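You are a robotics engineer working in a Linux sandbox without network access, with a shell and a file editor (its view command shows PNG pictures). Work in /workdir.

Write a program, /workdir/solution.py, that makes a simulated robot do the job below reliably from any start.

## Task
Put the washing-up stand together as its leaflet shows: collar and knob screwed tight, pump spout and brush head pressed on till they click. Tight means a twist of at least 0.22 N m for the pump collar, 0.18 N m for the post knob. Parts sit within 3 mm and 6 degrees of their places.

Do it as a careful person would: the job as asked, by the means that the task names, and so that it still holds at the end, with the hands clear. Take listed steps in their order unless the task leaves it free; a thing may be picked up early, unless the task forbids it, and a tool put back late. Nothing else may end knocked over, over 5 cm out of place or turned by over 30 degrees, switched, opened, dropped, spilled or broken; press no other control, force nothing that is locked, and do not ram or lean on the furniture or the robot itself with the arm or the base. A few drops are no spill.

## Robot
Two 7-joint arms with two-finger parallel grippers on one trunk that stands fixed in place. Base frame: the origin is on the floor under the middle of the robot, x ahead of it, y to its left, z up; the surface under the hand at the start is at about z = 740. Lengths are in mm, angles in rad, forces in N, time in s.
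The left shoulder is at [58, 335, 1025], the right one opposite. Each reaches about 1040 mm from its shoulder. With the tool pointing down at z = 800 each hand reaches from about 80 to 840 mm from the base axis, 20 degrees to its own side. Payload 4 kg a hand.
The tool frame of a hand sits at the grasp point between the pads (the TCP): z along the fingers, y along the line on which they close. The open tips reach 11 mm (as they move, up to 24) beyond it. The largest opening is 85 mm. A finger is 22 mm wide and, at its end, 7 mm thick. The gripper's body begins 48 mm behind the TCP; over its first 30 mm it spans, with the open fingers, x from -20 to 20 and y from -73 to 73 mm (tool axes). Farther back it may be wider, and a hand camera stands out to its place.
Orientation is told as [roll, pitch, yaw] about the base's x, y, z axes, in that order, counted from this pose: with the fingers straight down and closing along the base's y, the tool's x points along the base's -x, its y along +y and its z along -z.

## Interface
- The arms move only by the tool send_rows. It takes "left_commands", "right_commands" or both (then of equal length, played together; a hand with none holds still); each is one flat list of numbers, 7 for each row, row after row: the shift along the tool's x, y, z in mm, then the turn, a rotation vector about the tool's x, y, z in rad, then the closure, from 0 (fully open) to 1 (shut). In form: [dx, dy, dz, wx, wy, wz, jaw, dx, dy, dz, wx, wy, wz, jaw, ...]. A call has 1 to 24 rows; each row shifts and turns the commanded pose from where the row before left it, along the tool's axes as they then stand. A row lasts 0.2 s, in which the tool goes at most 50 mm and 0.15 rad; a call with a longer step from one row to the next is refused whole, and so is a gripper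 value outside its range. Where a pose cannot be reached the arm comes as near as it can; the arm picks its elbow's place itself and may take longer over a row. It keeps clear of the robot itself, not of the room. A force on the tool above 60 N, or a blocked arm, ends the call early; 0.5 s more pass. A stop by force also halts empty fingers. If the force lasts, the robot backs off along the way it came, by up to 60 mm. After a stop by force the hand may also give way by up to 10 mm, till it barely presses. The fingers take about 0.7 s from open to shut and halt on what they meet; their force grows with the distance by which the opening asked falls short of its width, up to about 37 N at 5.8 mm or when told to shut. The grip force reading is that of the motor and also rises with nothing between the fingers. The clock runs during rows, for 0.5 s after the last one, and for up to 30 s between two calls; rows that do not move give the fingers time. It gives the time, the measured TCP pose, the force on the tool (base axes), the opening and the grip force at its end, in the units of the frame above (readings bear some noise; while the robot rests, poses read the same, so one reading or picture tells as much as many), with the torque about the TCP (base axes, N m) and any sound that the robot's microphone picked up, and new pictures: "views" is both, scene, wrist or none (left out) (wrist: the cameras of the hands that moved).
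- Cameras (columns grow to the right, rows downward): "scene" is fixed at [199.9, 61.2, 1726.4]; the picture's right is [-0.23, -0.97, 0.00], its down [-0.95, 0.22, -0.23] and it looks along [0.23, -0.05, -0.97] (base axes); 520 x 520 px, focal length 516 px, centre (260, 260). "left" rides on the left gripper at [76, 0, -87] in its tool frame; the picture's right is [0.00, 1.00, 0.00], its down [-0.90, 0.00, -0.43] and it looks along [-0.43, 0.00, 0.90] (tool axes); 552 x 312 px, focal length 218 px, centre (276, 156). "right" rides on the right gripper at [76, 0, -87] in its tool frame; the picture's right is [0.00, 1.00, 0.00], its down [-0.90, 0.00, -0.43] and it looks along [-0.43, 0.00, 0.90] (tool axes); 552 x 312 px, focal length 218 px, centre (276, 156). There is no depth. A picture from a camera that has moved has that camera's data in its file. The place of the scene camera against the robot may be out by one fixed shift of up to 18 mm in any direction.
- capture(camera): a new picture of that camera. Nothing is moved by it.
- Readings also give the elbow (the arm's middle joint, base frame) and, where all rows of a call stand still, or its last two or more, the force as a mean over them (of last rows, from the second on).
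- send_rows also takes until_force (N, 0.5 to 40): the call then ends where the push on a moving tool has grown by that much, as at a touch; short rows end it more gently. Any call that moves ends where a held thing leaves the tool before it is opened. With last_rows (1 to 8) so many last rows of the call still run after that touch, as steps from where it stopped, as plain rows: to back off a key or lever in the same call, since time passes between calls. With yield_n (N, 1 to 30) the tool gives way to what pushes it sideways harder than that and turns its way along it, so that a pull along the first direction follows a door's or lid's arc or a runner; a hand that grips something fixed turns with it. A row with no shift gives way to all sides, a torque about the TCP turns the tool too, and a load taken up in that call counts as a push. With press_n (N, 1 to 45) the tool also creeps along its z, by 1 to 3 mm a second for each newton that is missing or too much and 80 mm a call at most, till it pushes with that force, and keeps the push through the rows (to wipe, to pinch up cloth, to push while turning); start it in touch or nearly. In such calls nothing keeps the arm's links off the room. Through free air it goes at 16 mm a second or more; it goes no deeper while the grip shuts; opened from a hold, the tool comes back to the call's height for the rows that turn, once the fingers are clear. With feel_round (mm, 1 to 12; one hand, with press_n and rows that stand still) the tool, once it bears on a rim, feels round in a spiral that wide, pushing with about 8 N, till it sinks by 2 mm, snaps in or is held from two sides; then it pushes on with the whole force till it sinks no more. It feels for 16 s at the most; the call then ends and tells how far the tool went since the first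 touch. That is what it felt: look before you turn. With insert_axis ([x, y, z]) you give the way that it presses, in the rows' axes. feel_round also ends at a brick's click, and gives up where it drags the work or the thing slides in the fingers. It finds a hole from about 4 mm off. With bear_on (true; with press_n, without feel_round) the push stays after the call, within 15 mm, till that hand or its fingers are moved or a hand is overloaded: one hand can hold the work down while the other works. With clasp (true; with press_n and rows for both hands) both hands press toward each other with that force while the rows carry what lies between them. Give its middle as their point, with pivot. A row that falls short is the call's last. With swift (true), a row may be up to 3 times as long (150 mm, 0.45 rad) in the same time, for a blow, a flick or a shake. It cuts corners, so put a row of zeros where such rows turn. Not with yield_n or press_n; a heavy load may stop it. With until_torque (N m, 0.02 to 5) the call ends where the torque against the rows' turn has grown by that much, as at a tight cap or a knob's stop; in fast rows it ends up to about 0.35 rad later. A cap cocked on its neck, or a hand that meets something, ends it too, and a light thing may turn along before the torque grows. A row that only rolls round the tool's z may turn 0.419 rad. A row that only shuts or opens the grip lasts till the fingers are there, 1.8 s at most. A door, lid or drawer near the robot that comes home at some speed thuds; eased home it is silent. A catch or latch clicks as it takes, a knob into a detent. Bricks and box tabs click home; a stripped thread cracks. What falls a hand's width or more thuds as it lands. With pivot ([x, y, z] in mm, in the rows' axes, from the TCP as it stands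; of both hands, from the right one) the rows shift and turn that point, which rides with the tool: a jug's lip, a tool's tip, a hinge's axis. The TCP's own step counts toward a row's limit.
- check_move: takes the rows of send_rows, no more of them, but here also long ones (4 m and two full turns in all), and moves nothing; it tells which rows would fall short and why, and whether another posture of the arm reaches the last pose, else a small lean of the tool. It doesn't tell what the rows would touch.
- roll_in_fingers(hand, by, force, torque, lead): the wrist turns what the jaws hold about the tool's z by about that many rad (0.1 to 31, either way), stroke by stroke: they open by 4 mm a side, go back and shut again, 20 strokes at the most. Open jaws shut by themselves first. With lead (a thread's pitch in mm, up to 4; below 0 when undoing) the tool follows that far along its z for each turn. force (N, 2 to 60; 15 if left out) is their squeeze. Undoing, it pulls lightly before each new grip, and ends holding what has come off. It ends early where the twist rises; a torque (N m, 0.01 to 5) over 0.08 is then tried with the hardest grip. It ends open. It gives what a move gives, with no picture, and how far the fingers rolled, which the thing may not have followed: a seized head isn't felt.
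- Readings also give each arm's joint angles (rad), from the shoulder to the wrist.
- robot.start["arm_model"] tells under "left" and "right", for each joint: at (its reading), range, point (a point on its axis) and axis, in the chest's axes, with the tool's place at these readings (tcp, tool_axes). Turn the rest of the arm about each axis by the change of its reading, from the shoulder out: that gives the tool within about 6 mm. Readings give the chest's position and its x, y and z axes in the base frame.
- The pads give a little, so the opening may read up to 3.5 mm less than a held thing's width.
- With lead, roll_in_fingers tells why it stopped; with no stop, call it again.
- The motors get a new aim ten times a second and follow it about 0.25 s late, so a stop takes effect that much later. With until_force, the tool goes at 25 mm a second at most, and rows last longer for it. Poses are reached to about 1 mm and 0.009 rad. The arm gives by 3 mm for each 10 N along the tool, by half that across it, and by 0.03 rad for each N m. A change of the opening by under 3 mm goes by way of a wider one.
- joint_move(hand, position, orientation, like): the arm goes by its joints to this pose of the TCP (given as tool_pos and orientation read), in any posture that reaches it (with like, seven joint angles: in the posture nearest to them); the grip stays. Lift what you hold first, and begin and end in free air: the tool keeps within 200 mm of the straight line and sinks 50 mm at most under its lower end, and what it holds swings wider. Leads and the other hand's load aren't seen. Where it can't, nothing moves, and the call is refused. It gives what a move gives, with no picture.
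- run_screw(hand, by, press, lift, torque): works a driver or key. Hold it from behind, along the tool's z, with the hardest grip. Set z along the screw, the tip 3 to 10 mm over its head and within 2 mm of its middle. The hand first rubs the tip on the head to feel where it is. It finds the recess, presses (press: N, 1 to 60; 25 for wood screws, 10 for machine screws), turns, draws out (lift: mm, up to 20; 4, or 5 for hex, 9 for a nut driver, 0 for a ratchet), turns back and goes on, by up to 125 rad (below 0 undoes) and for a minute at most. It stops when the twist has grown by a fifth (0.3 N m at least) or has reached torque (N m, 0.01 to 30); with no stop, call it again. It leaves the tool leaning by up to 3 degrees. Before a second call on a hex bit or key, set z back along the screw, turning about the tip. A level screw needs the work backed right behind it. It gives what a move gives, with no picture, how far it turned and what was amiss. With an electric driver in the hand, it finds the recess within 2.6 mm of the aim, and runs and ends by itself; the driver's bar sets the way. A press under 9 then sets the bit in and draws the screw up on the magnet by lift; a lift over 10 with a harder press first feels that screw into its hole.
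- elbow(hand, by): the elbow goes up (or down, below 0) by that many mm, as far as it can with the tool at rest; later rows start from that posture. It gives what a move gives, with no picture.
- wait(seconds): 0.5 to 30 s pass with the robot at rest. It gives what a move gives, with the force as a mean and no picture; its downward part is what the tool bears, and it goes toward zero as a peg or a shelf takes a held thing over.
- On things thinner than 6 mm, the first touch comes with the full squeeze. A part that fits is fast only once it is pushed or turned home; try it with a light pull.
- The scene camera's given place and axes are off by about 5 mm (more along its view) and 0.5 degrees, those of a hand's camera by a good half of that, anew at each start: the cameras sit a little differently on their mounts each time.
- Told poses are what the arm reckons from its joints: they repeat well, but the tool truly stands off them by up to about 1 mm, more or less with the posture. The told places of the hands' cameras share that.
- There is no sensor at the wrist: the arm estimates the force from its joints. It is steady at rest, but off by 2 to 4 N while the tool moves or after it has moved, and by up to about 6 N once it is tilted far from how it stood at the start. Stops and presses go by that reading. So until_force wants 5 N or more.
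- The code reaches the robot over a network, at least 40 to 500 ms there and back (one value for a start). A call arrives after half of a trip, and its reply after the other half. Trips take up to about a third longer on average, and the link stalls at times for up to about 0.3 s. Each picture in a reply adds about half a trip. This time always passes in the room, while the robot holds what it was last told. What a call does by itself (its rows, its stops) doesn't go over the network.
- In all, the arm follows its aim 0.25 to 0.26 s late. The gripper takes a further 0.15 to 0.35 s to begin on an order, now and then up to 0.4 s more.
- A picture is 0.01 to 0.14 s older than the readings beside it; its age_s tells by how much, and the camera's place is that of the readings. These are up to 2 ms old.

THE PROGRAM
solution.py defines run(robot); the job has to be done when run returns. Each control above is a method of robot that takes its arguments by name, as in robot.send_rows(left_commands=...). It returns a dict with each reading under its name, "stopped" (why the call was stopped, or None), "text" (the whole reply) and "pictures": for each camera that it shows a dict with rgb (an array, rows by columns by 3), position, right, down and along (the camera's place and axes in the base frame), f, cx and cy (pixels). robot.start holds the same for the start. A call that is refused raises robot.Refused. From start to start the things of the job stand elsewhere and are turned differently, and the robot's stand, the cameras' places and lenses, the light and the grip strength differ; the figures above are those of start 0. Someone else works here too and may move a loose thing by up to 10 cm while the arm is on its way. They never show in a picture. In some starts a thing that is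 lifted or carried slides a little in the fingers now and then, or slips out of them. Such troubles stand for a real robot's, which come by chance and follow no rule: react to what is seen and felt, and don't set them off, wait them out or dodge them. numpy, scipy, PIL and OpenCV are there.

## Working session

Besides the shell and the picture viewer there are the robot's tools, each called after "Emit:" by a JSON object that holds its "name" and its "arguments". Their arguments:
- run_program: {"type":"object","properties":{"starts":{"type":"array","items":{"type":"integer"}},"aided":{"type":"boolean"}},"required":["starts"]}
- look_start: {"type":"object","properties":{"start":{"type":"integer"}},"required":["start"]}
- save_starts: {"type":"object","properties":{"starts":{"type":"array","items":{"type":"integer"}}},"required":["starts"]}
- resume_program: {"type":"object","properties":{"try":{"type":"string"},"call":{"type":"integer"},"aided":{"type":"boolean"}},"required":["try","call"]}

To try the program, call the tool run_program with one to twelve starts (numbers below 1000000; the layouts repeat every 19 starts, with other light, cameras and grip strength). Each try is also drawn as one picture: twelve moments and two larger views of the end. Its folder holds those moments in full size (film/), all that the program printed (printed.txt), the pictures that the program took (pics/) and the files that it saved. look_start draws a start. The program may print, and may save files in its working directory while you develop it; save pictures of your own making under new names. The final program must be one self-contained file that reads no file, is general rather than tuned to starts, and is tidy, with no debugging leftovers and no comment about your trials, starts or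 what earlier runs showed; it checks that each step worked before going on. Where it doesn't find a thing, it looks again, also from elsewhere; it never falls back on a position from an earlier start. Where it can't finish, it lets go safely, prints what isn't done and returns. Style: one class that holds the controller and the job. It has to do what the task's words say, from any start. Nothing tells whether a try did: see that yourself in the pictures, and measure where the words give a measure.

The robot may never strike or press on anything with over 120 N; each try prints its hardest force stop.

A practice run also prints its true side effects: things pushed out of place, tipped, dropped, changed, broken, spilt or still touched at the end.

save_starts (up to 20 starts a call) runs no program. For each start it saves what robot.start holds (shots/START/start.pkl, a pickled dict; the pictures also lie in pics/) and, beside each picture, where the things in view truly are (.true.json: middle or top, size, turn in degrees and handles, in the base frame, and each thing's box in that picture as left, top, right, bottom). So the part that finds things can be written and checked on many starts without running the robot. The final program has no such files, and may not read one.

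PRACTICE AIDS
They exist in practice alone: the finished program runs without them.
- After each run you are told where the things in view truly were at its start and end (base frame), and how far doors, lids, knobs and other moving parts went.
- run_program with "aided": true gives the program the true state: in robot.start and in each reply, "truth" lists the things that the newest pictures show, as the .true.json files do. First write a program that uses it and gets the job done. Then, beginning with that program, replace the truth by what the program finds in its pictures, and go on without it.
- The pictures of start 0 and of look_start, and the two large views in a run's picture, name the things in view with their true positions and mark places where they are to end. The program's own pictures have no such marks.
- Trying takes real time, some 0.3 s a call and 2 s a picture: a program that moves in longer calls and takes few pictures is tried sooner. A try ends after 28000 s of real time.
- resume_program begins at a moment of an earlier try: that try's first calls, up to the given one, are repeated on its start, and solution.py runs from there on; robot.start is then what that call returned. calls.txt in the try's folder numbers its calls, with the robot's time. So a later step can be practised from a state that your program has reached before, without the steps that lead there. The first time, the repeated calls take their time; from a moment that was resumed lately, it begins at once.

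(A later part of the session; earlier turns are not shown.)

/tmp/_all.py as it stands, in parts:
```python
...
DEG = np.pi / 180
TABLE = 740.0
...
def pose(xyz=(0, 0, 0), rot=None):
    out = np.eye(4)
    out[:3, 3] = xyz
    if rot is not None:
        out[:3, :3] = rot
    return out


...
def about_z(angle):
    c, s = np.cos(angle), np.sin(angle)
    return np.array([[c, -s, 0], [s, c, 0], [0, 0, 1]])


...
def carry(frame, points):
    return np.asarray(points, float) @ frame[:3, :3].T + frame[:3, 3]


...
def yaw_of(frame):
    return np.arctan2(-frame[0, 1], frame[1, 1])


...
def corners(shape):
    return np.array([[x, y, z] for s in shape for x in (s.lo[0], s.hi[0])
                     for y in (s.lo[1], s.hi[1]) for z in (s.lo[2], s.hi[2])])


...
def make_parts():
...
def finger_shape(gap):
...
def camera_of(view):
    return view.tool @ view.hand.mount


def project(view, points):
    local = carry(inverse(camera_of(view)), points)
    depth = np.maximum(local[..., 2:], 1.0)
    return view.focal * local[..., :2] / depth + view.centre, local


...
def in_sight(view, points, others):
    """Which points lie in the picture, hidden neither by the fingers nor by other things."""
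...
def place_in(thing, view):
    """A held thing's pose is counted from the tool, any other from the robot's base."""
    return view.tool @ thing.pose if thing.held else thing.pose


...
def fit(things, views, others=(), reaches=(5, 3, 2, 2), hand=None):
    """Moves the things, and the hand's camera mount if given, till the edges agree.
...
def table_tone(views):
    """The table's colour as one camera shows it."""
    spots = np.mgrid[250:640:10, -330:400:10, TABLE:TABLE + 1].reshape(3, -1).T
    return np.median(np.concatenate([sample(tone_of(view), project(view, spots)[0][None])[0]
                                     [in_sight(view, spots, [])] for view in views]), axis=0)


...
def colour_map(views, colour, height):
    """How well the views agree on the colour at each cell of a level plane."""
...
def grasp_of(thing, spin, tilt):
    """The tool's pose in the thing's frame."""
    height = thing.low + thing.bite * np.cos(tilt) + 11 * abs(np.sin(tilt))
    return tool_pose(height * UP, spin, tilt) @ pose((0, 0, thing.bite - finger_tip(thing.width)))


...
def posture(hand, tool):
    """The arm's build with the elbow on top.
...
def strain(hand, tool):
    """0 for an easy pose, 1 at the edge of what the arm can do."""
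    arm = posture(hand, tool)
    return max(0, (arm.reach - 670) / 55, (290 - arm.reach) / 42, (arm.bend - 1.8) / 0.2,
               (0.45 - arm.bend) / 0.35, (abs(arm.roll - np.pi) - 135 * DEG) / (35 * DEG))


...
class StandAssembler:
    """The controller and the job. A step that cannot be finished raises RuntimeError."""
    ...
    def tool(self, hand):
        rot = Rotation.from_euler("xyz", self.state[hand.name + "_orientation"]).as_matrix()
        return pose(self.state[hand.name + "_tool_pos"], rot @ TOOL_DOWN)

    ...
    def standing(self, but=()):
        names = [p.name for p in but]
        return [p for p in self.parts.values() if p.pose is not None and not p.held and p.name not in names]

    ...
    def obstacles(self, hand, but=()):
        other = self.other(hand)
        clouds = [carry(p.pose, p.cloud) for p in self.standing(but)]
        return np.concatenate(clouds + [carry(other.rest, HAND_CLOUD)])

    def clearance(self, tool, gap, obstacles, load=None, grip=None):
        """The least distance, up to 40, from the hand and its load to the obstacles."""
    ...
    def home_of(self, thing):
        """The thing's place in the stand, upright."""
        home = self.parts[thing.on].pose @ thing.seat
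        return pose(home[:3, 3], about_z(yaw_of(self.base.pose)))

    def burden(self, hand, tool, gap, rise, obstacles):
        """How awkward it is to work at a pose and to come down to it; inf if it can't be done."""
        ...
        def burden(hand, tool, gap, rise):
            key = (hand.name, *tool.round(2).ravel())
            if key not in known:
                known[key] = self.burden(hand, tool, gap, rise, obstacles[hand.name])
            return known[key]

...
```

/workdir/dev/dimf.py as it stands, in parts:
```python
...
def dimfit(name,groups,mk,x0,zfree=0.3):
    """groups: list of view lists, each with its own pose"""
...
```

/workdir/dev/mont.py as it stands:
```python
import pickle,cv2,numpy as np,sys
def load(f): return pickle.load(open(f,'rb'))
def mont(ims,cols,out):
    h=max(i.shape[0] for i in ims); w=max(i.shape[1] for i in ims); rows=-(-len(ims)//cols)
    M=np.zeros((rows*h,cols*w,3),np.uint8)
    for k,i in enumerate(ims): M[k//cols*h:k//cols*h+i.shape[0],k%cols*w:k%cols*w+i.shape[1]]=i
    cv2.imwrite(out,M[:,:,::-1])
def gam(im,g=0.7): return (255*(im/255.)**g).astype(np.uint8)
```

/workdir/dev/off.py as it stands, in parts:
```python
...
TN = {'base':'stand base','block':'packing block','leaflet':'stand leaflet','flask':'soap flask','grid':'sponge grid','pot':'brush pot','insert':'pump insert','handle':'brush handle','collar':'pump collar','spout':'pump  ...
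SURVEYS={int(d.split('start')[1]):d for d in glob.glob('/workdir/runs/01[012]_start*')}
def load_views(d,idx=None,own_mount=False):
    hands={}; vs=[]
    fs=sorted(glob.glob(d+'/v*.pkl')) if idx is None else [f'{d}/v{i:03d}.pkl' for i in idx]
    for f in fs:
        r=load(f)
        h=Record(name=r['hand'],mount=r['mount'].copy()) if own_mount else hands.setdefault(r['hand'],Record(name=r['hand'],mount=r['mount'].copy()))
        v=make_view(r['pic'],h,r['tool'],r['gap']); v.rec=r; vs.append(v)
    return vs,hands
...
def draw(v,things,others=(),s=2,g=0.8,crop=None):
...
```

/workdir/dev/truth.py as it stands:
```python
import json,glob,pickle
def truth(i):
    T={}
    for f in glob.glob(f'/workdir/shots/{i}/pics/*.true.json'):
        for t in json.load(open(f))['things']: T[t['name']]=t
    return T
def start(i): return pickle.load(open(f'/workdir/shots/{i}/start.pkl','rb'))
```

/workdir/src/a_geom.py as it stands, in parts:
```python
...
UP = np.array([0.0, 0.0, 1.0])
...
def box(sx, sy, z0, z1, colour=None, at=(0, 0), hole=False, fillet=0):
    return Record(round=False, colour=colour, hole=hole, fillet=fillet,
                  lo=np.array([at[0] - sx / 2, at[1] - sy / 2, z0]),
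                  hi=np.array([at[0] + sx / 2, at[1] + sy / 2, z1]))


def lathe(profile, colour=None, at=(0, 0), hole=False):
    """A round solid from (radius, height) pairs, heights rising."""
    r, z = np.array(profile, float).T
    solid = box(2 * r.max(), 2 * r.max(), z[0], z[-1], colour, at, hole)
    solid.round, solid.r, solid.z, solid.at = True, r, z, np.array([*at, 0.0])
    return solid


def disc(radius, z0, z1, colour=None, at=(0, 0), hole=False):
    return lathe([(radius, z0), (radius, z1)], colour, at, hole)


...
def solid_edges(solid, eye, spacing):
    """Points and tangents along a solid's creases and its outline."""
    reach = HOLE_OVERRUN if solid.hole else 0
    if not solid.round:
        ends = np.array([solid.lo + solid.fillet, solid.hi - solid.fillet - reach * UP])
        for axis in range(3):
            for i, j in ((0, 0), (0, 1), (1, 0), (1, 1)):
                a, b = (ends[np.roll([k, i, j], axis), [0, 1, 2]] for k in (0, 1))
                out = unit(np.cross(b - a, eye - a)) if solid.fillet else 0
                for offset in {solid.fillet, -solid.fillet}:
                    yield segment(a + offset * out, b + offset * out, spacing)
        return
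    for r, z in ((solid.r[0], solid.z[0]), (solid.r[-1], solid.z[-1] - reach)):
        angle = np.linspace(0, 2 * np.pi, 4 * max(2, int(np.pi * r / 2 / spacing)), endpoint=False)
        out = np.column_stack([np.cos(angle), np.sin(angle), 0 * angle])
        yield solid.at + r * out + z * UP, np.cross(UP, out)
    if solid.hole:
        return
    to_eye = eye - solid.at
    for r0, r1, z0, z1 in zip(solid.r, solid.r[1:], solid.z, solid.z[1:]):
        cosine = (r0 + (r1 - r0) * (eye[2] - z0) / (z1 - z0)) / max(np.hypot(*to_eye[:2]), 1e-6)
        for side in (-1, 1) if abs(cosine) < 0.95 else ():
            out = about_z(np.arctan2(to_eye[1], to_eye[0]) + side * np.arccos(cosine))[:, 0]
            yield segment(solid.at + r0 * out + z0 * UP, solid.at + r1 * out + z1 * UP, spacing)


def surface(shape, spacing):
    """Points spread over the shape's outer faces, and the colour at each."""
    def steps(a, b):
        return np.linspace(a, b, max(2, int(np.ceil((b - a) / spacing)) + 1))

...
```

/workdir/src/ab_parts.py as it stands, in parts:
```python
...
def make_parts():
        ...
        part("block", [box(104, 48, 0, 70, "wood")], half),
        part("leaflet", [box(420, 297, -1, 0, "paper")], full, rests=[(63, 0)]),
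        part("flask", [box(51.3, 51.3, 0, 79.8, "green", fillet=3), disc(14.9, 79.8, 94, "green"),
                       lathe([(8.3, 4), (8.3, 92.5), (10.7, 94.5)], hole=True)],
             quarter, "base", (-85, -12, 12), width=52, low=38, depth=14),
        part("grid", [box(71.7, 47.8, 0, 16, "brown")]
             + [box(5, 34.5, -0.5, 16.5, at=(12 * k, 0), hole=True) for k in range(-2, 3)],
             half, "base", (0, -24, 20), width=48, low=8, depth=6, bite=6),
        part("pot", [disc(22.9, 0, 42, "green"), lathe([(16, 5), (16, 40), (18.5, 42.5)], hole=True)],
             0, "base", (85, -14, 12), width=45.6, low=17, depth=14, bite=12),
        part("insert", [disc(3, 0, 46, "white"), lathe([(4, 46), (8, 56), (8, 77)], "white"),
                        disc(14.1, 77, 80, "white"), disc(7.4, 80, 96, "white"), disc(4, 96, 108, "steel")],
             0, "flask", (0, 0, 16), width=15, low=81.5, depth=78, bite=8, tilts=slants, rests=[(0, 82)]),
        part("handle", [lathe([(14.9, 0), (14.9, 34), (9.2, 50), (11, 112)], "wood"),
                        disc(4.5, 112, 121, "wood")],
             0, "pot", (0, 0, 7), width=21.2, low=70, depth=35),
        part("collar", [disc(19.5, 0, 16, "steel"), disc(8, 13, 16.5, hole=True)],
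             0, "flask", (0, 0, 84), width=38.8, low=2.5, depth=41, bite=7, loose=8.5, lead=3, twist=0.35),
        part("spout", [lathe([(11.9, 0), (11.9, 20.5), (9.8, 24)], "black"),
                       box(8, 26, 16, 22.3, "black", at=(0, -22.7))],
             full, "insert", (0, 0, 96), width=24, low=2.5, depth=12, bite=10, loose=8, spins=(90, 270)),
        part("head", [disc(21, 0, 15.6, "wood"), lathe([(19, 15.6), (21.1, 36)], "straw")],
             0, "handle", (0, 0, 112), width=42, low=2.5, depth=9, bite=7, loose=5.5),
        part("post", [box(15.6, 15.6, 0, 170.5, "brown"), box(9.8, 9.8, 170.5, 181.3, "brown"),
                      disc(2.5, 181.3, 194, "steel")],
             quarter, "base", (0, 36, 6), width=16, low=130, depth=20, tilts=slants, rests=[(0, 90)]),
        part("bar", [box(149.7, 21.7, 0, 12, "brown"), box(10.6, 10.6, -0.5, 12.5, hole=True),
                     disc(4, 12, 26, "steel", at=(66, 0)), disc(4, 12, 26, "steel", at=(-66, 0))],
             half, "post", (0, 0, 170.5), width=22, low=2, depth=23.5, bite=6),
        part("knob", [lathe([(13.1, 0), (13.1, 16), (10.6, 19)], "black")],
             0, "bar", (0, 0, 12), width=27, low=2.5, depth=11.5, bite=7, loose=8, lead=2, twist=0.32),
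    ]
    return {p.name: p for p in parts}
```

View /workdir/pics/m.png

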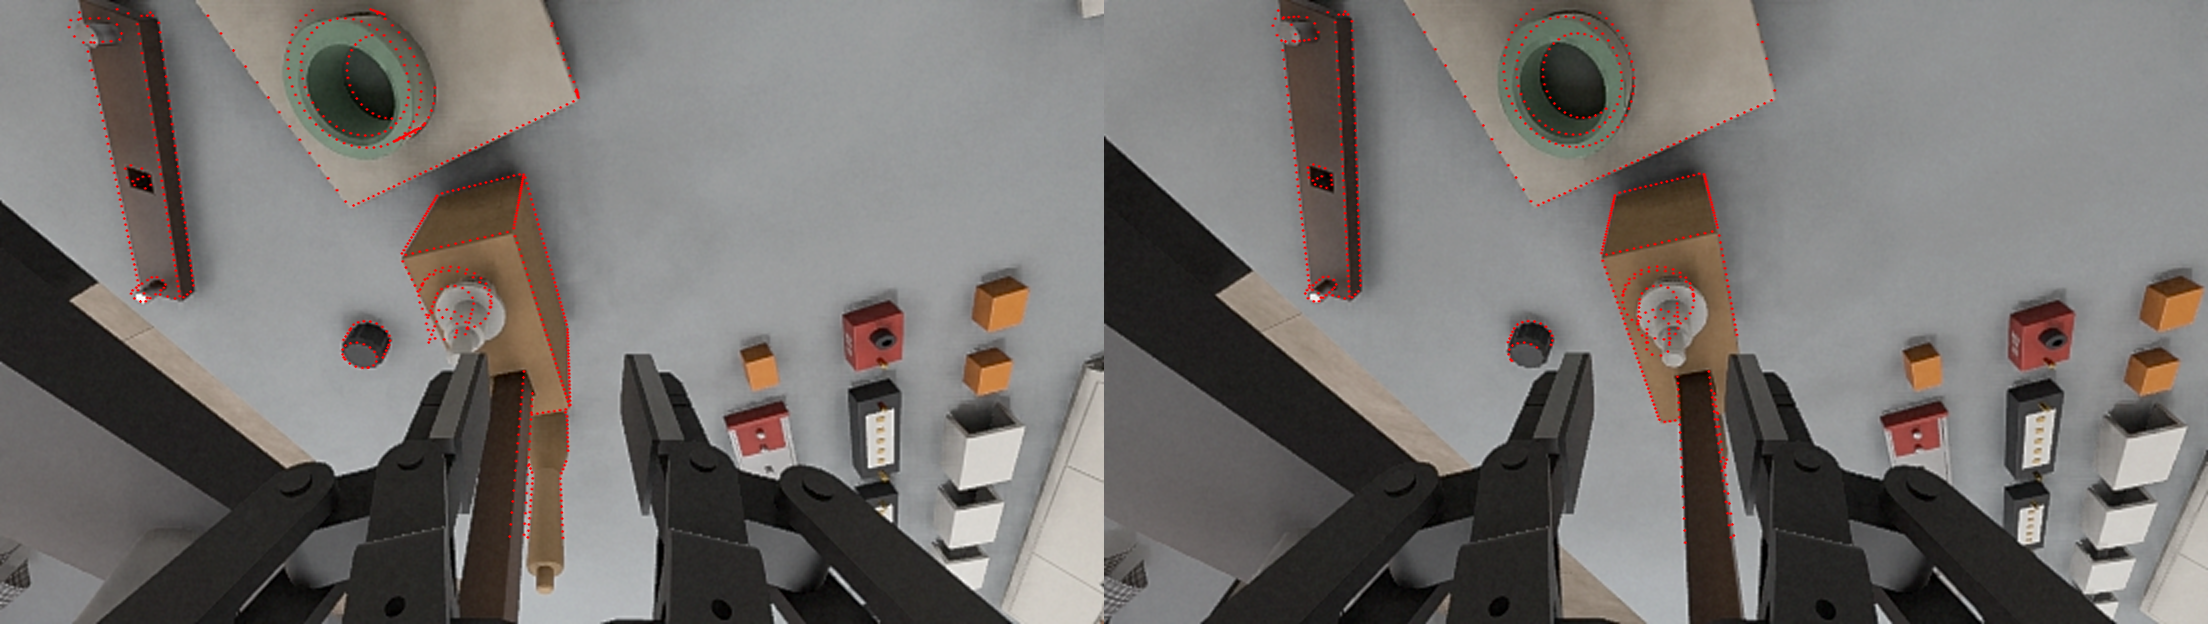

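```bash
cd /workdir && cat > dev/zoom.py <<'E'
exec(open('/workdir/dev/off.py').read())
# zoom.py run:name:idx,idx ... -> crops round the part, raw | overlay
ims=[]
S=int(os.environ.get('S',260))
for arg in sys.argv[1:]:
    run,name,idx=arg.split(':'); d=glob.glob('/workdir/runs/'+run+'*')[0]
    for i in eval('['+idx+']'):
        v=load_views(d,[i],True)[0][0]; P=make_parts()
        for n,(po,held,_) in v.rec['parts'].items(): P[n].pose=po; P[n].held=held
        ps=[p for p in P.values() if p.pose is not None]; t=P[name]
        if os.environ.get('FIT'): t.slack=np.array([5,5,0.3,0,0,.1]); fit([t],[v],ps,(4,3,2))
        px=project(v,carry(place_in(t,v),t.cloud))[0]; px=np.clip(px,0,v.size); c=(px.min(0)+px.max(0))/2; h=(px.max(0)-px.min(0)).max()/2+8
        s=max(2,int(np.ceil(S/2/h)))
        for things in ([],[t]):
            im=draw(v,things,ps,s,g=float(os.environ.get('G',0.6))); im=cv2.getRectSubPix(im,(int(2*h*s),)*2,tuple(float(x) for x in c*s))
            ims.append(cv2.resize(im,(S,S),interpolation=cv2.INTER_AREA))
mont(ims,int(os.environ.get('C',6)),'/workdir/pics/m.png')
E
FIT=1 python3 dev/zoom.py 018_start20:pot:36,37,38 018_start20:spout:65,66,67 018_start20:knob:95,96,97 018_start20:handle:50,51,52
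```

```text
(no output)
```

View /workdir/pics/m.png

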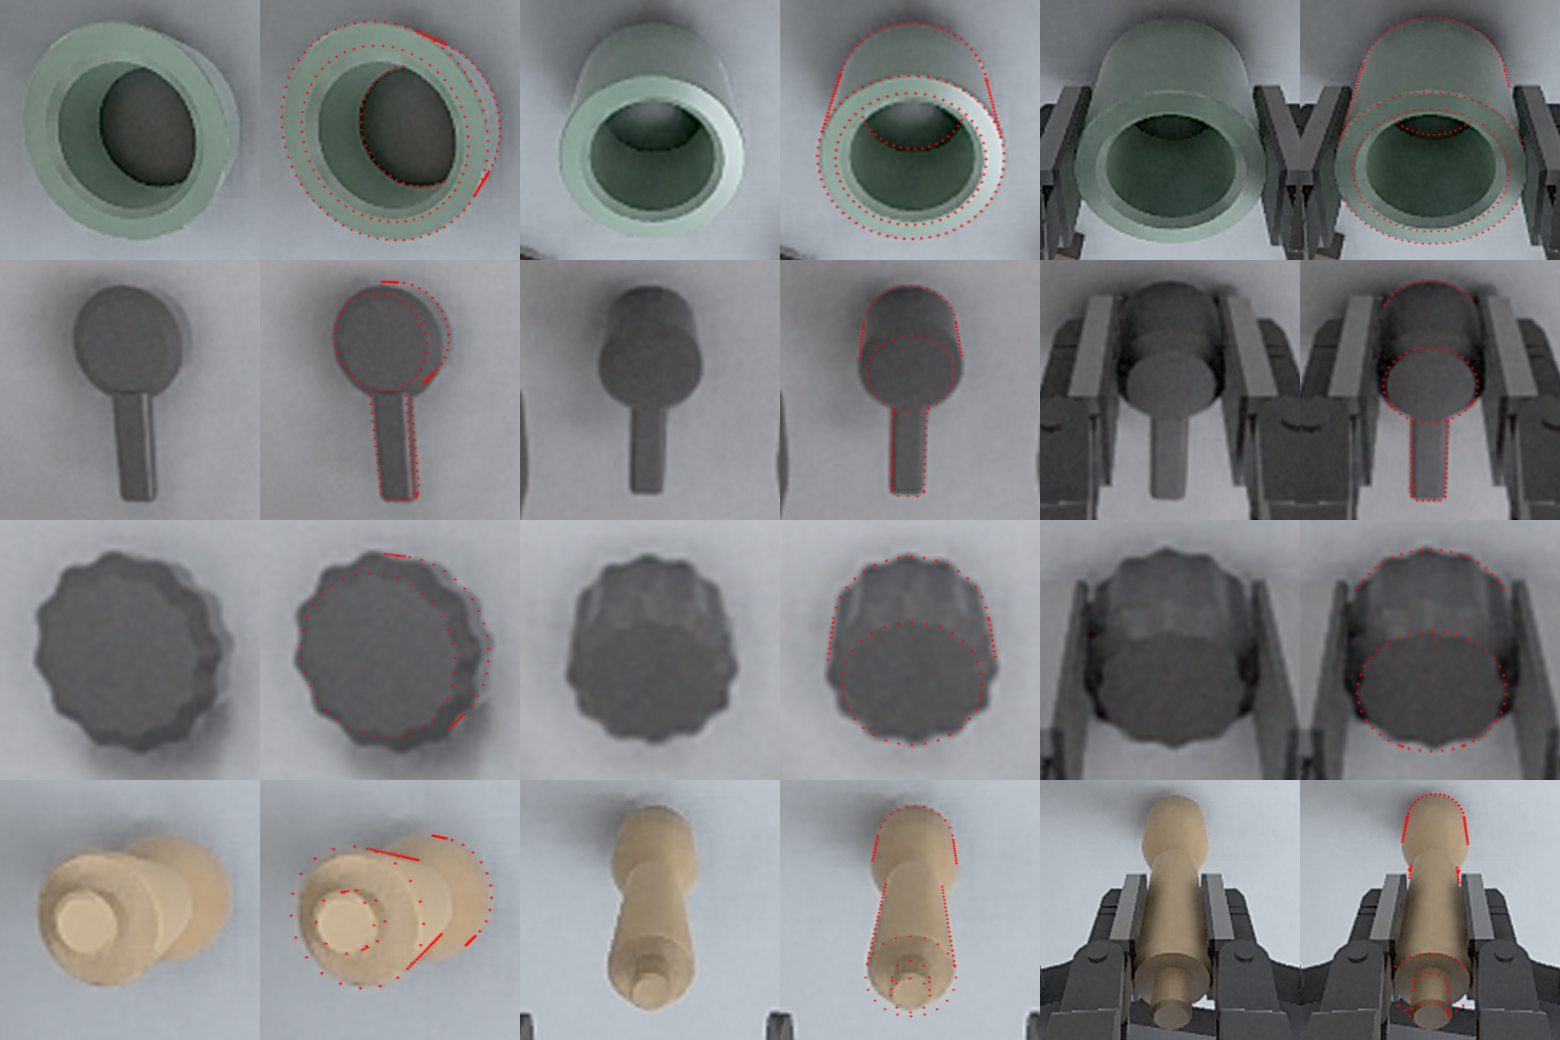

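```bash
cd /workdir && python3 - <<'E'
s=open('src/a_geom.py').read()
old=s[s.index("    for r, z in ((solid.r[0], solid.z[0]), (solid.r[-1], solid.z[-1] - reach)):"):s.index("    for r0, r1, z0, z1 in zip(solid.r")]
new='''    to_eye = eye - solid.at
    for k, (r, z) in enumerate(zip(solid.r, np.minimum(solid.z, solid.z[-1] - reach))):
        angle = np.linspace(0, 2 * np.pi, 4 * max(2, int(np.pi * r / 2 / spacing)), endpoint=False)
        out = np.column_stack([np.cos(angle), np.sin(angle), 0 * angle])
        if 0 < k < len(solid.z) - 1 and not solid.hole:
            below, above = (out @ to_eye - r > flare * (eye[2] - z)
                            for flare in (np.diff(solid.r) / np.diff(solid.z))[k - 1:k + 1])
            out = out[below != above]
        yield solid.at + r * out + z * UP, np.cross(UP, out)
    if solid.hole:
        return
'''
s=s.replace(old,new); open('src/a_geom.py','w').write(s)
E
grep -hE '^measure (pot|spout|knob|handle|head|insert|collar)' runs/018_start28/log.txt runs/018_start23/log.txt runs/018_start25/log.txt | cut -c1-34 | tr '\n' ';'
cat > /tmp/d1.py <<'E'
exec(open('/workdir/dev/dimf.py').read())
def G(*a): return [load_views(glob.glob(f'/workdir/runs/018_start{s}')[0],list(i),True)[0] for s,i in a]
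w=sys.argv[1]
if w=='a':
  dimfit('pot',G((20,(36,37,38)),(25,(39,40,41)),(23,(36,37,38))),lambda R,H,r,f,h,r2:[disc(R,0,H),lathe([(r,f),(r,h),(r2,H+.5)],hole=True)],[22.9,42,16,5,40,18.5])
  dimfit('spout',G((20,(65,66,67))),lambda R,h,r,H,w,z0,z1,L:[lathe([(R,0),(R,h),(r,H)]),box(w,L,z0,z1,at=(0,-9.7-L/2))],[11.9,20.5,9.8,24,8,16,22.3,26])
else:
  dimfit('handle',G((20,(50,51,52))),lambda R,h1,r2,h2,r3,h3,r4,h4,r5,h5,r6,h6:[lathe([(R,0),(R,h1),(r2,h2),(r3,h3),(r4,h4)]),lathe([(r5,h4),(r5,h5),(r6,h6)])],[14.9,34,9.2,50,11,109,9,112,4.5,120.5,3.5,122])
  dimfit('knob',G((20,(95,96,97))),lambda R,h,r,H:[lathe([(R,0),(R,h),(r,H)])],[13.1,16,10.6,19])
E
(OMP_NUM_THREADS=1 python3 /tmp/d1.py a & OMP_NUM_THREADS=1 python3 /tmp/d1.py b; wait)
```

```text
measure pot True [36, 37] moved [-;measure pot True [38] moved [-0.38;measure pot True [41, 42] moved [0;measure insert True [43, 44] moved;measure insert True [45] moved [ 0;measure insert True [48, 49] moved;measure handle True [50, 51] moved;measure handle True [52] moved [ 0;measure pot True [53, 54] moved [ ;measure pot True [55, 56] moved [-;measure handle True [55, 56] moved;measure collar True [57, 58] moved;measure collar True [59] moved [-0;measure collar True [63, 64] moved;measure spout True [70, 71] moved ;measure spout True [72] moved [-0.;measure insert True [73, 74] moved;measure insert False [76, 77] move;measure spout False [76, 77] moved;measure pot True [36, 37] moved [-;measure pot True [38] moved [ 1.16;measure pot True [41, 42] moved [-;measure insert True [43, 44] moved;measure insert False [45] moved [0;measure insert True [46, 47] moved;measure insert False [48] moved [0;measure insert True [49, 50] moved;measure insert False [51] moved [0;measure insert True [52, 53] moved;measure insert False [54]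 moved [0;measure insert True [55, 56] moved;measure insert False [57] moved [0;measure insert True [58, 59] moved;measure insert True [60] moved [0.;measure insert True [63, 64] moved;measure handle True [65, 66] moved;measure handle True [67] moved [ 0;measure pot True [68, 69] moved [-;measure pot True [70, 71] moved [-;measure handle True [70, 71] moved;measure collar True [72, 73] moved;measure collar True [74] moved [-0;measure collar True [78, 79] moved;measure spout True [80, 81] moved ;measure spout True [82] moved [ 0.;measure insert True [83, 84] moved;measure insert False [86, 87] move;measure spout False [86, 87] moved;measure spout False [91, 92] moved;measure pot True [39, 40] moved [-;measure pot True [41] moved [-0.14;measure pot True [44, 45] moved [ ;handle start 0.331
handle [ 14.9  31.8   9.   50.   10.8 107.6   7.  112.6   6.1 121.7   3.9 122.8] 0.137
knob start 0.355
knob [12.9 15.2 10.2 19.2] 0.233
pot start 0.445
pot [22.7 42.2 15.6  7.8 40.4 17.7] 0.288
spout start 0.349
spout [11.7 19.9  9.4 24.8  8.  16.8 22.3 25.8] 0.268
```

```bash
cd /workdir && python3 - <<'E'
import pickle
r=pickle.load(open('runs/018_start20/v014.pkl','rb'))
for k,t in r['T'].items(): print(k,t['size'],end='; ')
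E
cat > /tmp/d1.py <<'E'
exec(open('/workdir/dev/dimf.py').read())
def G(*a): return [load_views(glob.glob(f'/workdir/runs/018_start{s}')[0],list(i),True)[0] for s,i in a]
w=sys.argv[1]
if w=='a':
  dimfit('spout',G((20,(65,66,67)),(28,(70,71,72)),(23,(80,81,82))),lambda R,h,r,H,w,z0,z1,L:[lathe([(R,0),(R,h),(r,H)]),box(w,L,z0,z1,at=(0,-9.7-L/2))],[11.8,20,9.5,24.2,8,16.5,22.3,25.8])
  dimfit('head',G((20,(73,74,75))),lambda R,h,r,r2,H,r0,h0:[lathe([(r0,0),(R,h0),(R,h)]),lathe([(r,h),(r2,H)])],[21,15.6,19,21.1,36,20,2])
  dimfit('collar',G((20,(57,58,59)),(28,(57,58,59))),lambda R,h,r,H,ri,hi:[lathe([(R,0),(R,h),(r,H)]),disc(ri,hi,H+.5,hole=True)],[19.5,14.5,19,16,8,13])
else:
  dimfit('handle',G((20,(50,51,52)),(28,(50,51,52)),(23,(65,66,67))),lambda R,h1,r2,h2,r3,h3,r4,h4,r5,h5,r6,h6:[lathe([(R,0),(R,h1),(r2,h2),(r3,h3),(r4,h4)]),lathe([(r5,h4),(r5,h5),(r6,h6)])],[14.9,32,9,50,10.8,108,8,112,5,120,3.7,122])
  dimfit('insert',G((20,(43,44,45)),(28,(43,44,45))),lambda R,h1,h2,r2,h3,r3,h4,r4,h5:[disc(3, 0, 46), lathe([(4, 46), (8, 56), (8, h1)]),disc(R,h1,h2),disc(r2,h2,h3),lathe([(r3,h3),(r3,h4),(r4,h5)])],[14.1,77,80,7.4,96,4.2,106,3.6,108])
E
(OMP_NUM_THREADS=1 python3 /tmp/d1.py a & OMP_NUM_THREADS=1 python3 /tmp/d1.py b; wait); FIT=1 python3 dev/zoom.py 018_start20:insert:43,44,45 018_start20:collar:57,58,59 018_start20:head:73,74,75
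```

```text
stand base [250.0, 120.0, 26.0]; soap flask [52.0, 52.0, 94.0]; pump insert [28.0, 28.0, 108.0]; sponge grid [72.0, 48.0, 16.0]; brush pot [46.0, 46.0, 42.0]; brush handle [30.0, 30.0, 121.0]; square post [16.0, 16.0, 194.0]; cloth bar [150.0, 22.0, 26.0]; pump collar [39.0, 39.0, 16.0]; pump spout [24.0, 48.0, 24.0]; brush head [43.0, 43.0, 36.0]; post knob [27.0, 27.0, 19.0]; packing block [104.0, 48.0, 70.0]; link piece [28.0, 18.0, 14.0]; stand leaflet [420.0, 193.0, 265.0]; power block [41.0, 28.0, 22.0]; lamp module [99.0, 28.0, 21.0]; opal cover [69.0, 36.0, 23.0]; spout start 0.318
spout [11.8 21.2  9.1 24.6  8.  18.1 22.3 25.8] 0.264
head start 0.363
head [21.  17.2 18.6 21.3 36.8 19.2  2.6] 0.241
collar start 0.36
collar [18.7 14.1 19.4 16.4  7.6 15.4] 0.177
handle start 0.258
handle [ 14.7  32.4   9.   50.4  10.8 109.2   6.4 112.    5.6 118.4   4.5 121.8] 0.159
insert start 0.3
insert [ 13.9  77.4  80.6   7.   96.8   4.  106.    3.2 108. ] 0.23
```

View /workdir/pics/m.png

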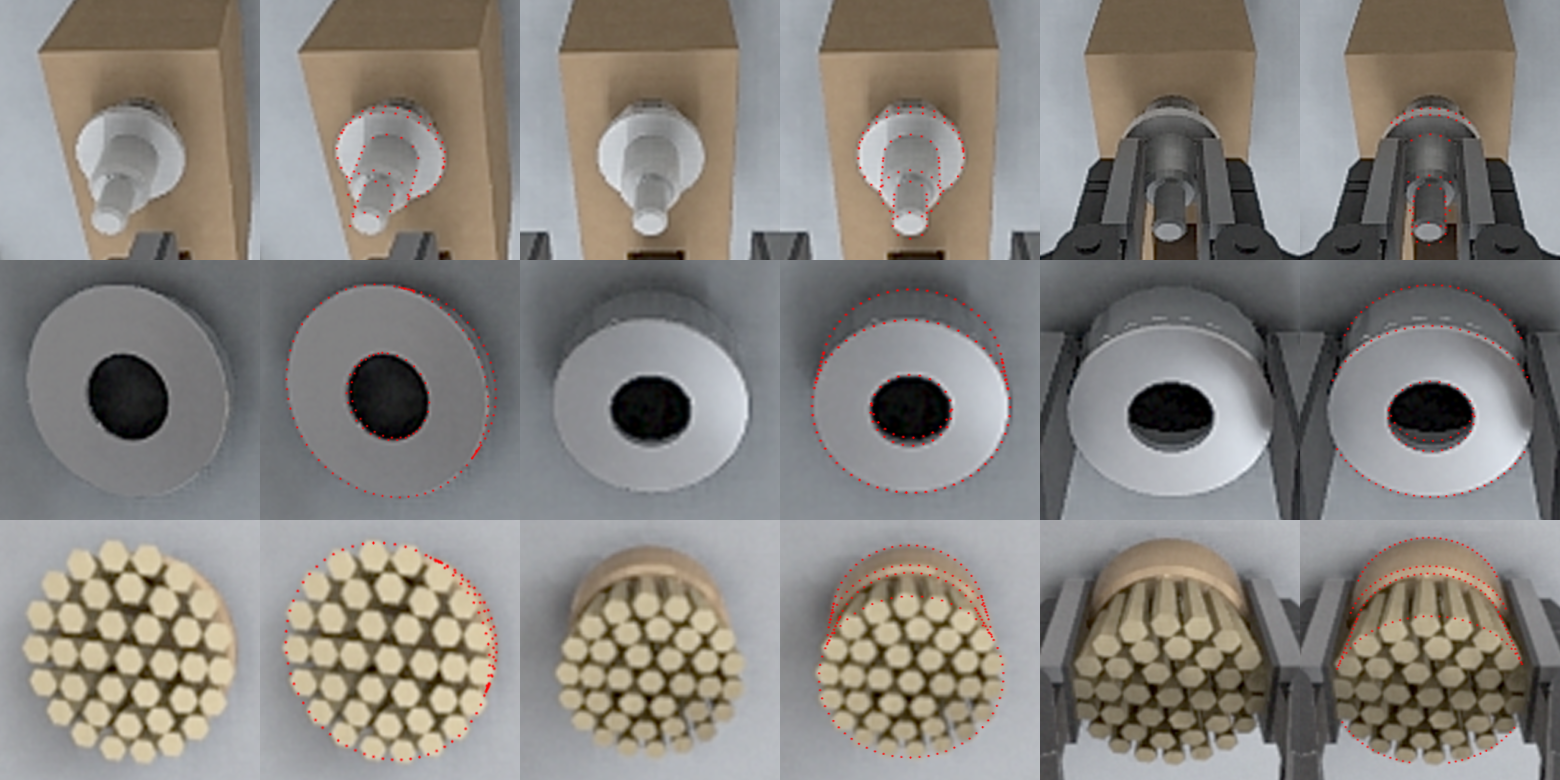

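```bash
cd /workdir && grep -E '#(9[3-8]|25[1-6]|31[0-9]|3(49|5[0-6])|41[5-9]|420) ' runs/018_start20/log.txt | cut -c1-150 | tr -s ' '; grep -hE 'heard' runs/018_start2[358]/log.txt | cut -c1-150; python3 - <<'E'
import pickle
r=pickle.load(open('/workdir/runs/018_start20/v102.pkl','rb'))
for k in ('stand base','square post','cloth bar','soap flask','pump spout'): print(r['T'][k])
E
```

```text
 #94 202s l 3r | 463.7 -13.9 830.4 | -0.4 -0.4 170.4 F 0 0 0 Tz 0.14 g 52.0 el 155
 #95 203s l 1r | 462.5 -13.6 824.8 | -0.9 0.1 170.4 F 0 1 -1 Tz 0.01 g 52.0 el 151
 #96 206s l 15r press_n=8 | 463.3 -14.1 809.6 | -0.5 0.0 170.4 F -1 2 7 Tz -0.04 g 52.0 el 148
 #97 207s l 1r | 463.2 -13.9 809.7 | -0.7 0.0 170.4 F 0 1 4 Tz 0.09 g 52.0 el 147
 #98 209s l 1r | 463.3 -13.8 808.7 | -0.7 0.0 170.4 F 1 1 4 Tz 0.01 g 66.8 el 147
 #251 441s r 1r | 464.2 -12.6 904.5 | -0.1 -0.5 -99.5 F 0 0 0 Tz 0.1 g 38.8 el -200
 #252 445s r 15r press_n=8 | 464.6 -13.6 868.1 | 0.1 -0.4 -99.6 F -2 -4 8 Tz -0.05 g 38.8 el -192
 #255 447s r 1r | 464.5 -13.7 868.1 | 0.1 -0.4 -99.5 F -1 -2 5 Tz -0.06 g 38.8 el -192
 #256 455s roll_in_fingers r by=2.4 force=20 lead=3 torque=0.35 | 464.5 -13.3 864.1 | 0.2 0.2 123.2 F 0 -1 -1 Tz 0.14 g 57.5 el -125 fingers rolled: 
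 #310 643s l 9r press_n=8 | 465.0 -14.3 900.5 | -0.2 -0.3 -9.0 F -2 2 7 Tz 0.09 g 24.0 el 194
 #313 647s l 10r press_n=18 | 464.5 -13.9 890.6 | -0.2 -0.7 -8.8 F -3 6 18 Tz 0.11 g 24.0 el 192 heard: snap
 #314 649s l 10r press_n=26 | 467.2 -14.4 876.4 | -0.3 -1.0 -8.8 F -2 6 23 Tz 0.05 g 23.5 el 189
 #315 652s l 10r press_n=34 | 467.4 -14.6 876.2 | -0.3 -1.0 -8.7 F -5 9 35 Tz 0.18 g 23.5 el 188
 #316 655s l 10r press_n=42 | 467.4 -14.7 876.1 | -0.3 -1.1 -8.6 F -5 10 43 Tz 0.18 g 23.5 el 188
 #317 656s l 5r | 467.4 -14.7 876.1 | -0.2 -1.0 -8.5 F -1 6 24 Tz 0.07 g 23.5 el 189
 #318 658s l 1r | 467.3 -14.9 877.2 | -0.2 -1.0 -8.5 F 1 2 1 Tz 0.12 g 38.5 el 190 heard: pop
 #319 660s l 4r | 464.4 -14.3 906.6 | -0.2 -0.6 -8.5 F 0 2 0 Tz 0.01 g 38.5 el 198
 #351 708s l 10r press_n=18 | 496.3 154.3 893.9 | -0.1 0.1 155.6 F -1 0 17 Tz 0.11 g 41.5 el 218 heard: snap
 #352 710s l 10r press_n=26 | 497.8 153.9 882.7 | -0.1 0.5 155.7 F 2 1 23 Tz 0.2 g 40.8 el 216
 #353 713s l 10r press_n=34 | 498.5 153.4 876.8 | -0.2 0.8 155.7 F 0 2 34 Tz 0.16 g 40.8 el 215
 #354 716s l 10r press_n=42 | 499.6 152.8 875.0 | -0.2 1.1 155.7 F -2 3 43 Tz 0.09 g 41.2 el 214
 #355 718s l 5r | 498.5 153.3 875.3 | -0.2 0.9 155.7 F 1 0 21 Tz 0.21 g 41.2 el 215
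 #356 720s l 1r | 498.4 153.3 876.1 | -0.2 0.9 155.7 F 2 2 0 Tz -0.12 g 56.5 el 216
 #416 818s l 3r | 430.1 78.1 973.9 | -0.2 -0.2 80.9 F 1 1 2 Tz 0.11 g 22.0 el 257
 #417 819s l 1r | 430.8 76.7 967.7 | -0.2 -0.2 80.9 F -1 1 2 Tz 0.09 g 22.0 el 255
 #418 823s l 15r press_n=8 | 430.2 77.0 943.0 | -0.1 -0.2 80.9 F 1 0 1 Tz 0.27 g 22.0 el 250
 #419 824s l 1r | 430.5 77.1 944.3 | -0.2 -0.2 80.9 F 1 0 0 Tz 0.08 g 36.0 el 251
 #420 826s l 4r | 430.2 77.2 990.6 | -0.2 -0.2 80.9 F 0 1 -1 Tz 0.12 g 36.0 el 260
  #386 742s  l 9r press_n=8 | 522.9 120.4 890.1 | 0.1 0.0 -179.3 F -1 2 9 Tz 0.01 g 23.9 el 183 heard: snap
  #393 755s  l 5r | 525.5 119.9 875.9 | 0.3 0.6 -179.1 F 0 2 21 Tz 0.02 g 23.7 el 181 heard: pop
  #336 666s  r 10r press_n=18 | 455.2 193.4 890.0 | -0.5 0.0 -177.1 F -4 -8 17 Tz 0.08 g 24.1 el -47 heard: snap
{'name': 'stand base', 'centre': [466.0, 71.0, 753.0], 'size': [250.0, 120.0, 26.0], 'yaw': 81.0, 'tilt': 0, 'foot_top_z': [740.0, 766.0]}
{'name': 'square post', 'centre': [430.0, 77.0, 843.0], 'size': [16.0, 16.0, 194.0], 'yaw': -12.0, 'tilt': 0, 'foot_top_z': [746.0, 940.0]}
{'name': 'cloth bar', 'centre': [430.0, 78.0, 929.0], 'size': [150.0, 22.0, 26.0], 'yaw': 78.0, 'tilt': 0, 'foot_top_z': [916.0, 942.0]}
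{'name': 'soap flask', 'centre': [464.0, -15.0, 799.0], 'size': [52.0, 52.0, 94.0], 'yaw': -10.0, 'tilt': 0, 'foot_top_z': [752.0, 846.0]}
{'name': 'pump spout', 'centre': [475.0, -17.0, 877.0], 'size': [24.0, 48.0, 24.0], 'yaw': 81.0, 'tilt': 0, 'foot_top_z': [865.0, 889.0]}
```

```bash
cd /workdir && python3 - <<'E'
def sub(f,*pairs):
    s=open(f).read()
    for a,b in pairs:
        assert s.count(a)==1,(f,a,s.count(a)); s=s.replace(a,b)
    open(f,'w').write(s)
open('dev/ed.py','w').write('''def sub(f,*pairs):
    f='/workdir/'+f; s=open(f).read()
    for a,b in pairs:
        if isinstance(a,tuple):
            assert s.count(a[0])==1,(f,a[0],s.count(a[0])); i=s.index(a[0]); j=s.index(a[1],i+1) if a[1] else len(s); s=s[:i]+b+s[j:]
        else:
            assert s.count(a)==1,(f,a,s.count(a)); s=s.replace(a,b)
    open(f,'w').write(s)
''')
E
python3 - <<'E'
import sys; sys.path.insert(0,'/workdir/dev')
from ed import sub
sub('src/ab_parts.py',
('[disc(22.9, 0, 42, "green"), lathe([(16, 5), (16, 40), (18.5, 42.5)], hole=True)]','[disc(22.8, 0, 42, "green"), lathe([(15.7, 7.3), (15.7, 40.2), (17.9, 42.5)], hole=True)]'),
('''disc(14.1, 77, 80, "white"), disc(7.4, 80, 96, "white"), disc(4, 96, 108, "steel")],''','''disc(13.9, 77, 80.2, "white"), disc(7.1, 80.2, 96.3, "white"),
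                        lathe([(4, 96.3), (4, 106.5), (3.2, 108)], "steel")],'''),
('''[lathe([(14.9, 0), (14.9, 34), (9.2, 50), (11, 112)], "wood"),
                        disc(4.5, 112, 121, "wood")]''','''[lathe([(14.8, 0), (14.8, 32), (9, 50), (10.8, 108.8), (7, 112)], "wood"),
                        lathe([(5.4, 112), (5.4, 118.7), (4.2, 121.3)], "wood")]'''),
('[disc(19.5, 0, 16, "steel"), disc(8, 13, 16.5, hole=True)]','[lathe([(18.9, 0), (18.9, 14), (19.4, 16)], "steel"), disc(7.7, 14, 16.5, hole=True)]'),
('loose=8.5, lead=3, twist=0.35','loose=7.5, lead=2.5, twist=0.22'),
('lathe([(11.9, 0), (11.9, 20.5), (9.8, 24)], "black")','lathe([(11.8, 0), (11.8, 20.7), (9.3, 24.2)], "black")'),
('box(8, 26, 16, 22.3,','box(8, 26, 17, 22.3,'),
('full, "insert", (0, 0, 96), width=24, low=2.5, depth=12, bite=10, loose=8,','full, "collar", (0, 0, 28), width=24, low=2.5, depth=12, bite=10, loose=7,'),
('[disc(21, 0, 15.6, "wood"), lathe([(19, 15.6), (21.1, 36)], "straw")]','[lathe([(19.6, 0), (21, 2.3), (21, 16.5)], "wood"), lathe([(18.7, 16.5), (21.2, 36.2)], "straw")]'),
('depth=9, bite=7, loose=5.5','depth=9, bite=7, loose=5'),
('(0, 0, 170.5), width=22, low=2, depth=23.5','(0, 0, 170), width=22, low=2, depth=24'),
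('[(13.1, 0), (13.1, 16), (10.6, 19)]','[(13, 0), (13, 15.4), (10.3, 19)]'),
('depth=11.5, bite=7, loose=8, lead=2, twist=0.32','depth=12, bite=7, loose=6, lead=2, twist=0.18'),
)
E
cat > /tmp/t.py <<'E'
exec(open('/workdir/dev/off.py').read())
exec(open('/workdir/dev/fake.py').read())
s=fake('runs/018_start25/cp_pot.pkl')
t=s.parts['insert']; print(t.pose, s.home_of(t)[:3,3]); print({p.name:p.pose[:2,3].round() for p in s.standing()})
for hand in (s.left,s.right):
  ob=s.obstacles(hand,[t])
  for tilt,spin in product(t.tilts,t.spins):
    g=grasp_of(t,spin,tilt); tool=t.pose@g
    if abs(tool[2,1])<0.1 and tool[2,2]<-0.6:
        a=posture(hand,tool)
        print(hand.name,round(tilt/DEG),round(spin/DEG),'strain',round(strain(hand,tool),2),round(a.reach),round(a.bend,2),round(a.roll/DEG),'clr',round(s.clearance(tool,39,ob),1),'low',carry(tool, corners(finger_shape(39)))[:, 2].min().round(1), min(s.burden(hand,s.home_of(t)@pose(rot=about_z(a))@g,29,100,ob) for a in t.spins))
E
cat > dev/fake.py <<'E'
def fake(cp):
    st=load('/workdir/shots/0/start.pkl'); s=StandAssembler(Record(start=st)); d=load(cp); vars(s).update(d['misc']); s.T=d['T']
    for n,v in d['parts'].items(): vars(s.parts[n]).update(v)
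    for h in (s.left,s.right): vars(h).update(d['hands'][h.name]); h.load=s.parts[h.load] if h.load else None
    return s
E
python3 /tmp/t.py
```

```text
[[   0.12   -0.47    0.87  476.98]
 [   0.07    0.88    0.47 -153.1 ]
 [  -0.99    0.      0.14  743.25]
 [   0.      0.      0.      1.  ]] [421.94 129.88 773.43]
{'base': array([431.,  44.]), 'block': array([ 479., -209.]), 'leaflet': array([689.,  43.]), 'flask': array([422., 129.]), 'grid': array([407.,  45.]), 'pot': array([415., -40.]), 'insert': array([ 477., -153.]), 'handle': array([554.,  98.]), 'collar': array([314., 137.]), 'spout': array([346., 232.]), 'head': array([301.,  53.]), 'post': array([ 499., -195.]), 'bar': array([ 262., -191.]), 'knob': array([432., 252.])}
left -30 0 strain 2.26 794 2.01 61 clr -37.1 low 743.4 4.03192381964197
left 30 180 strain 2.26 794 2.01 241 clr -37.1 low 743.4 5.399368929353407
left -42 0 strain 1.71 764 1.93 61 clr -39.7 low 744.2 4.221944882003982
left 42 180 strain 1.71 764 1.93 241 clr -39.7 low 744.2 6.112723887712653
right -30 0 strain 2.96 807 2.39 4 clr -37.1 low 743.4 4.663188547384523
right 30 180 strain 2.96 807 2.39 184 clr -37.1 low 743.4 4.934320761155017
right -42 0 strain 2.22 758 2.24 4 clr -39.7 low 744.2 4.270997471807859
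right 42 180 strain 2.22 758 2.24 184 clr -39.7 low 744.2 5.05027675048756
```

```bash
cd /workdir && cat > /tmp/t.py <<'E'
exec(open('/workdir/dev/off.py').read())
gt=load('/workdir/dev/gt.pkl'); P=make_parts()
ims=[]
for st in (25,26,32,37):
    vs,hands=load_views(SURVEYS[st]); T=vs[-1].rec['T']
    print(st,[(n,T[TN[n]]['centre'],T[TN[n]]['yaw'],T[TN[n]]['tilt']) for n in ('insert','block','post','base')])
    c=np.array(T['pump insert']['centre'])
    v=min(vs,key=lambda v: np.linalg.norm(camera_of(v)[:3,3]-c)+1000*(not in_sight(v,c[None],[])[0]))
    p=project(v,c)[0]; ims.append(cv2.resize(cv2.getRectSubPix(gam(v.rgb,.8),(160,130),tuple(map(float,p))),None,fx=2.5,fy=2.5,interpolation=cv2.INTER_CUBIC)); print(yaw_of(v.tool)/DEG)
mont(ims,4,'pics/m.png'); print(type(gt), list(gt)[:3])
E
python3 /tmp/t.py
```

```text
25 [('insert', [524.0, -129.0, 750.0], -60.0, 82), ('block', [479.0, -210.0, 775.0], -101.0, 0), ('post', [474.0, -237.0, 867.0], -101.0, 0), ('base', [431.0, 43.0, 753.0], -92.0, 0)]
179.62307090894492
26 [('insert', [548.0, -72.0, 750.0], -21.0, 82), ('block', [504.0, -121.0, 775.0], -108.0, 0), ('post', [495.0, -148.0, 867.0], -108.0, 0), ('base', [427.0, 79.0, 753.0], -88.0, 0)]
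-89.89707805602616
32 [('insert', [482.0, -32.0, 750.0], -105.0, 82), ('block', [551.0, -103.0, 775.0], -95.0, 0), ('post', [549.0, -131.0, 867.0], -95.0, 0), ('base', [566.0, 133.0, 753.0], -86.0, 0)]
-179.9087476710785
37 [('insert', [528.0, -130.0, 750.0], 176.0, 82), ('block', [455.0, -234.0, 775.0], -80.0, 0), ('post', [461.0, -262.0, 867.0], -80.0, 0), ('base', [429.0, 60.0, 753.0], -93.0, 0)]
-179.96690288628153
<class 'dict'> [19, 20, 21]
```

View /workdir/pics/m.png

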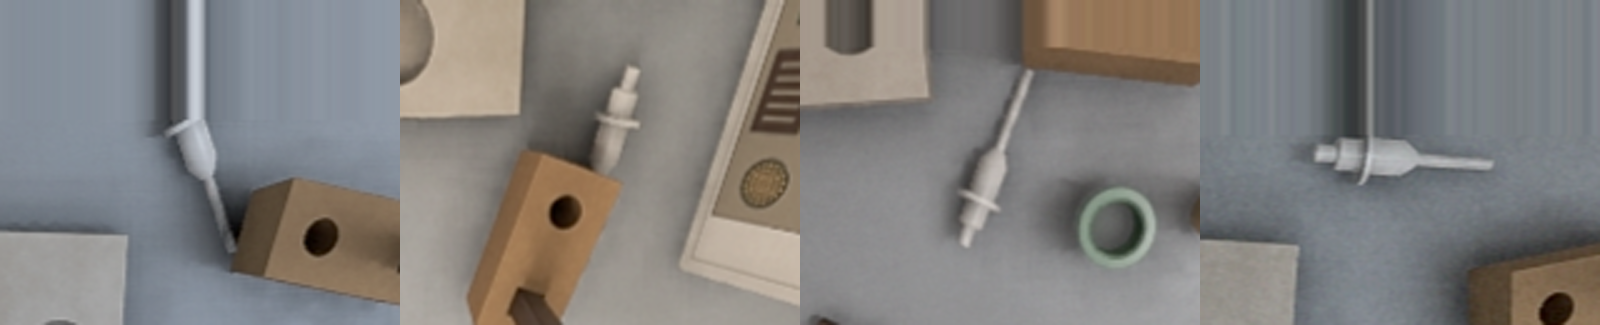

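```bash
cd /workdir && cat > /tmp/t.py <<'E'
exec(open('/workdir/dev/off.py').read())
ims=[]
for st in (25,26,32,37,20,22,30,33):
    vs,hands=load_views(SURVEYS[st])
    for h in hands.values(): h.table_tone=table_tone([v for v in vs if v.hand is h])
    m=colour_map(vs,'table',TABLE)
    im=np.dstack([np.clip(m*500,0,255)]*3).astype(np.uint8); im[m<0.15,0]=160
    ims.append(im[::-1,::-1].copy())
mont(ims,4,'pics/m.png')
E
python3 /tmp/t.py
```

```text
(no output)
```

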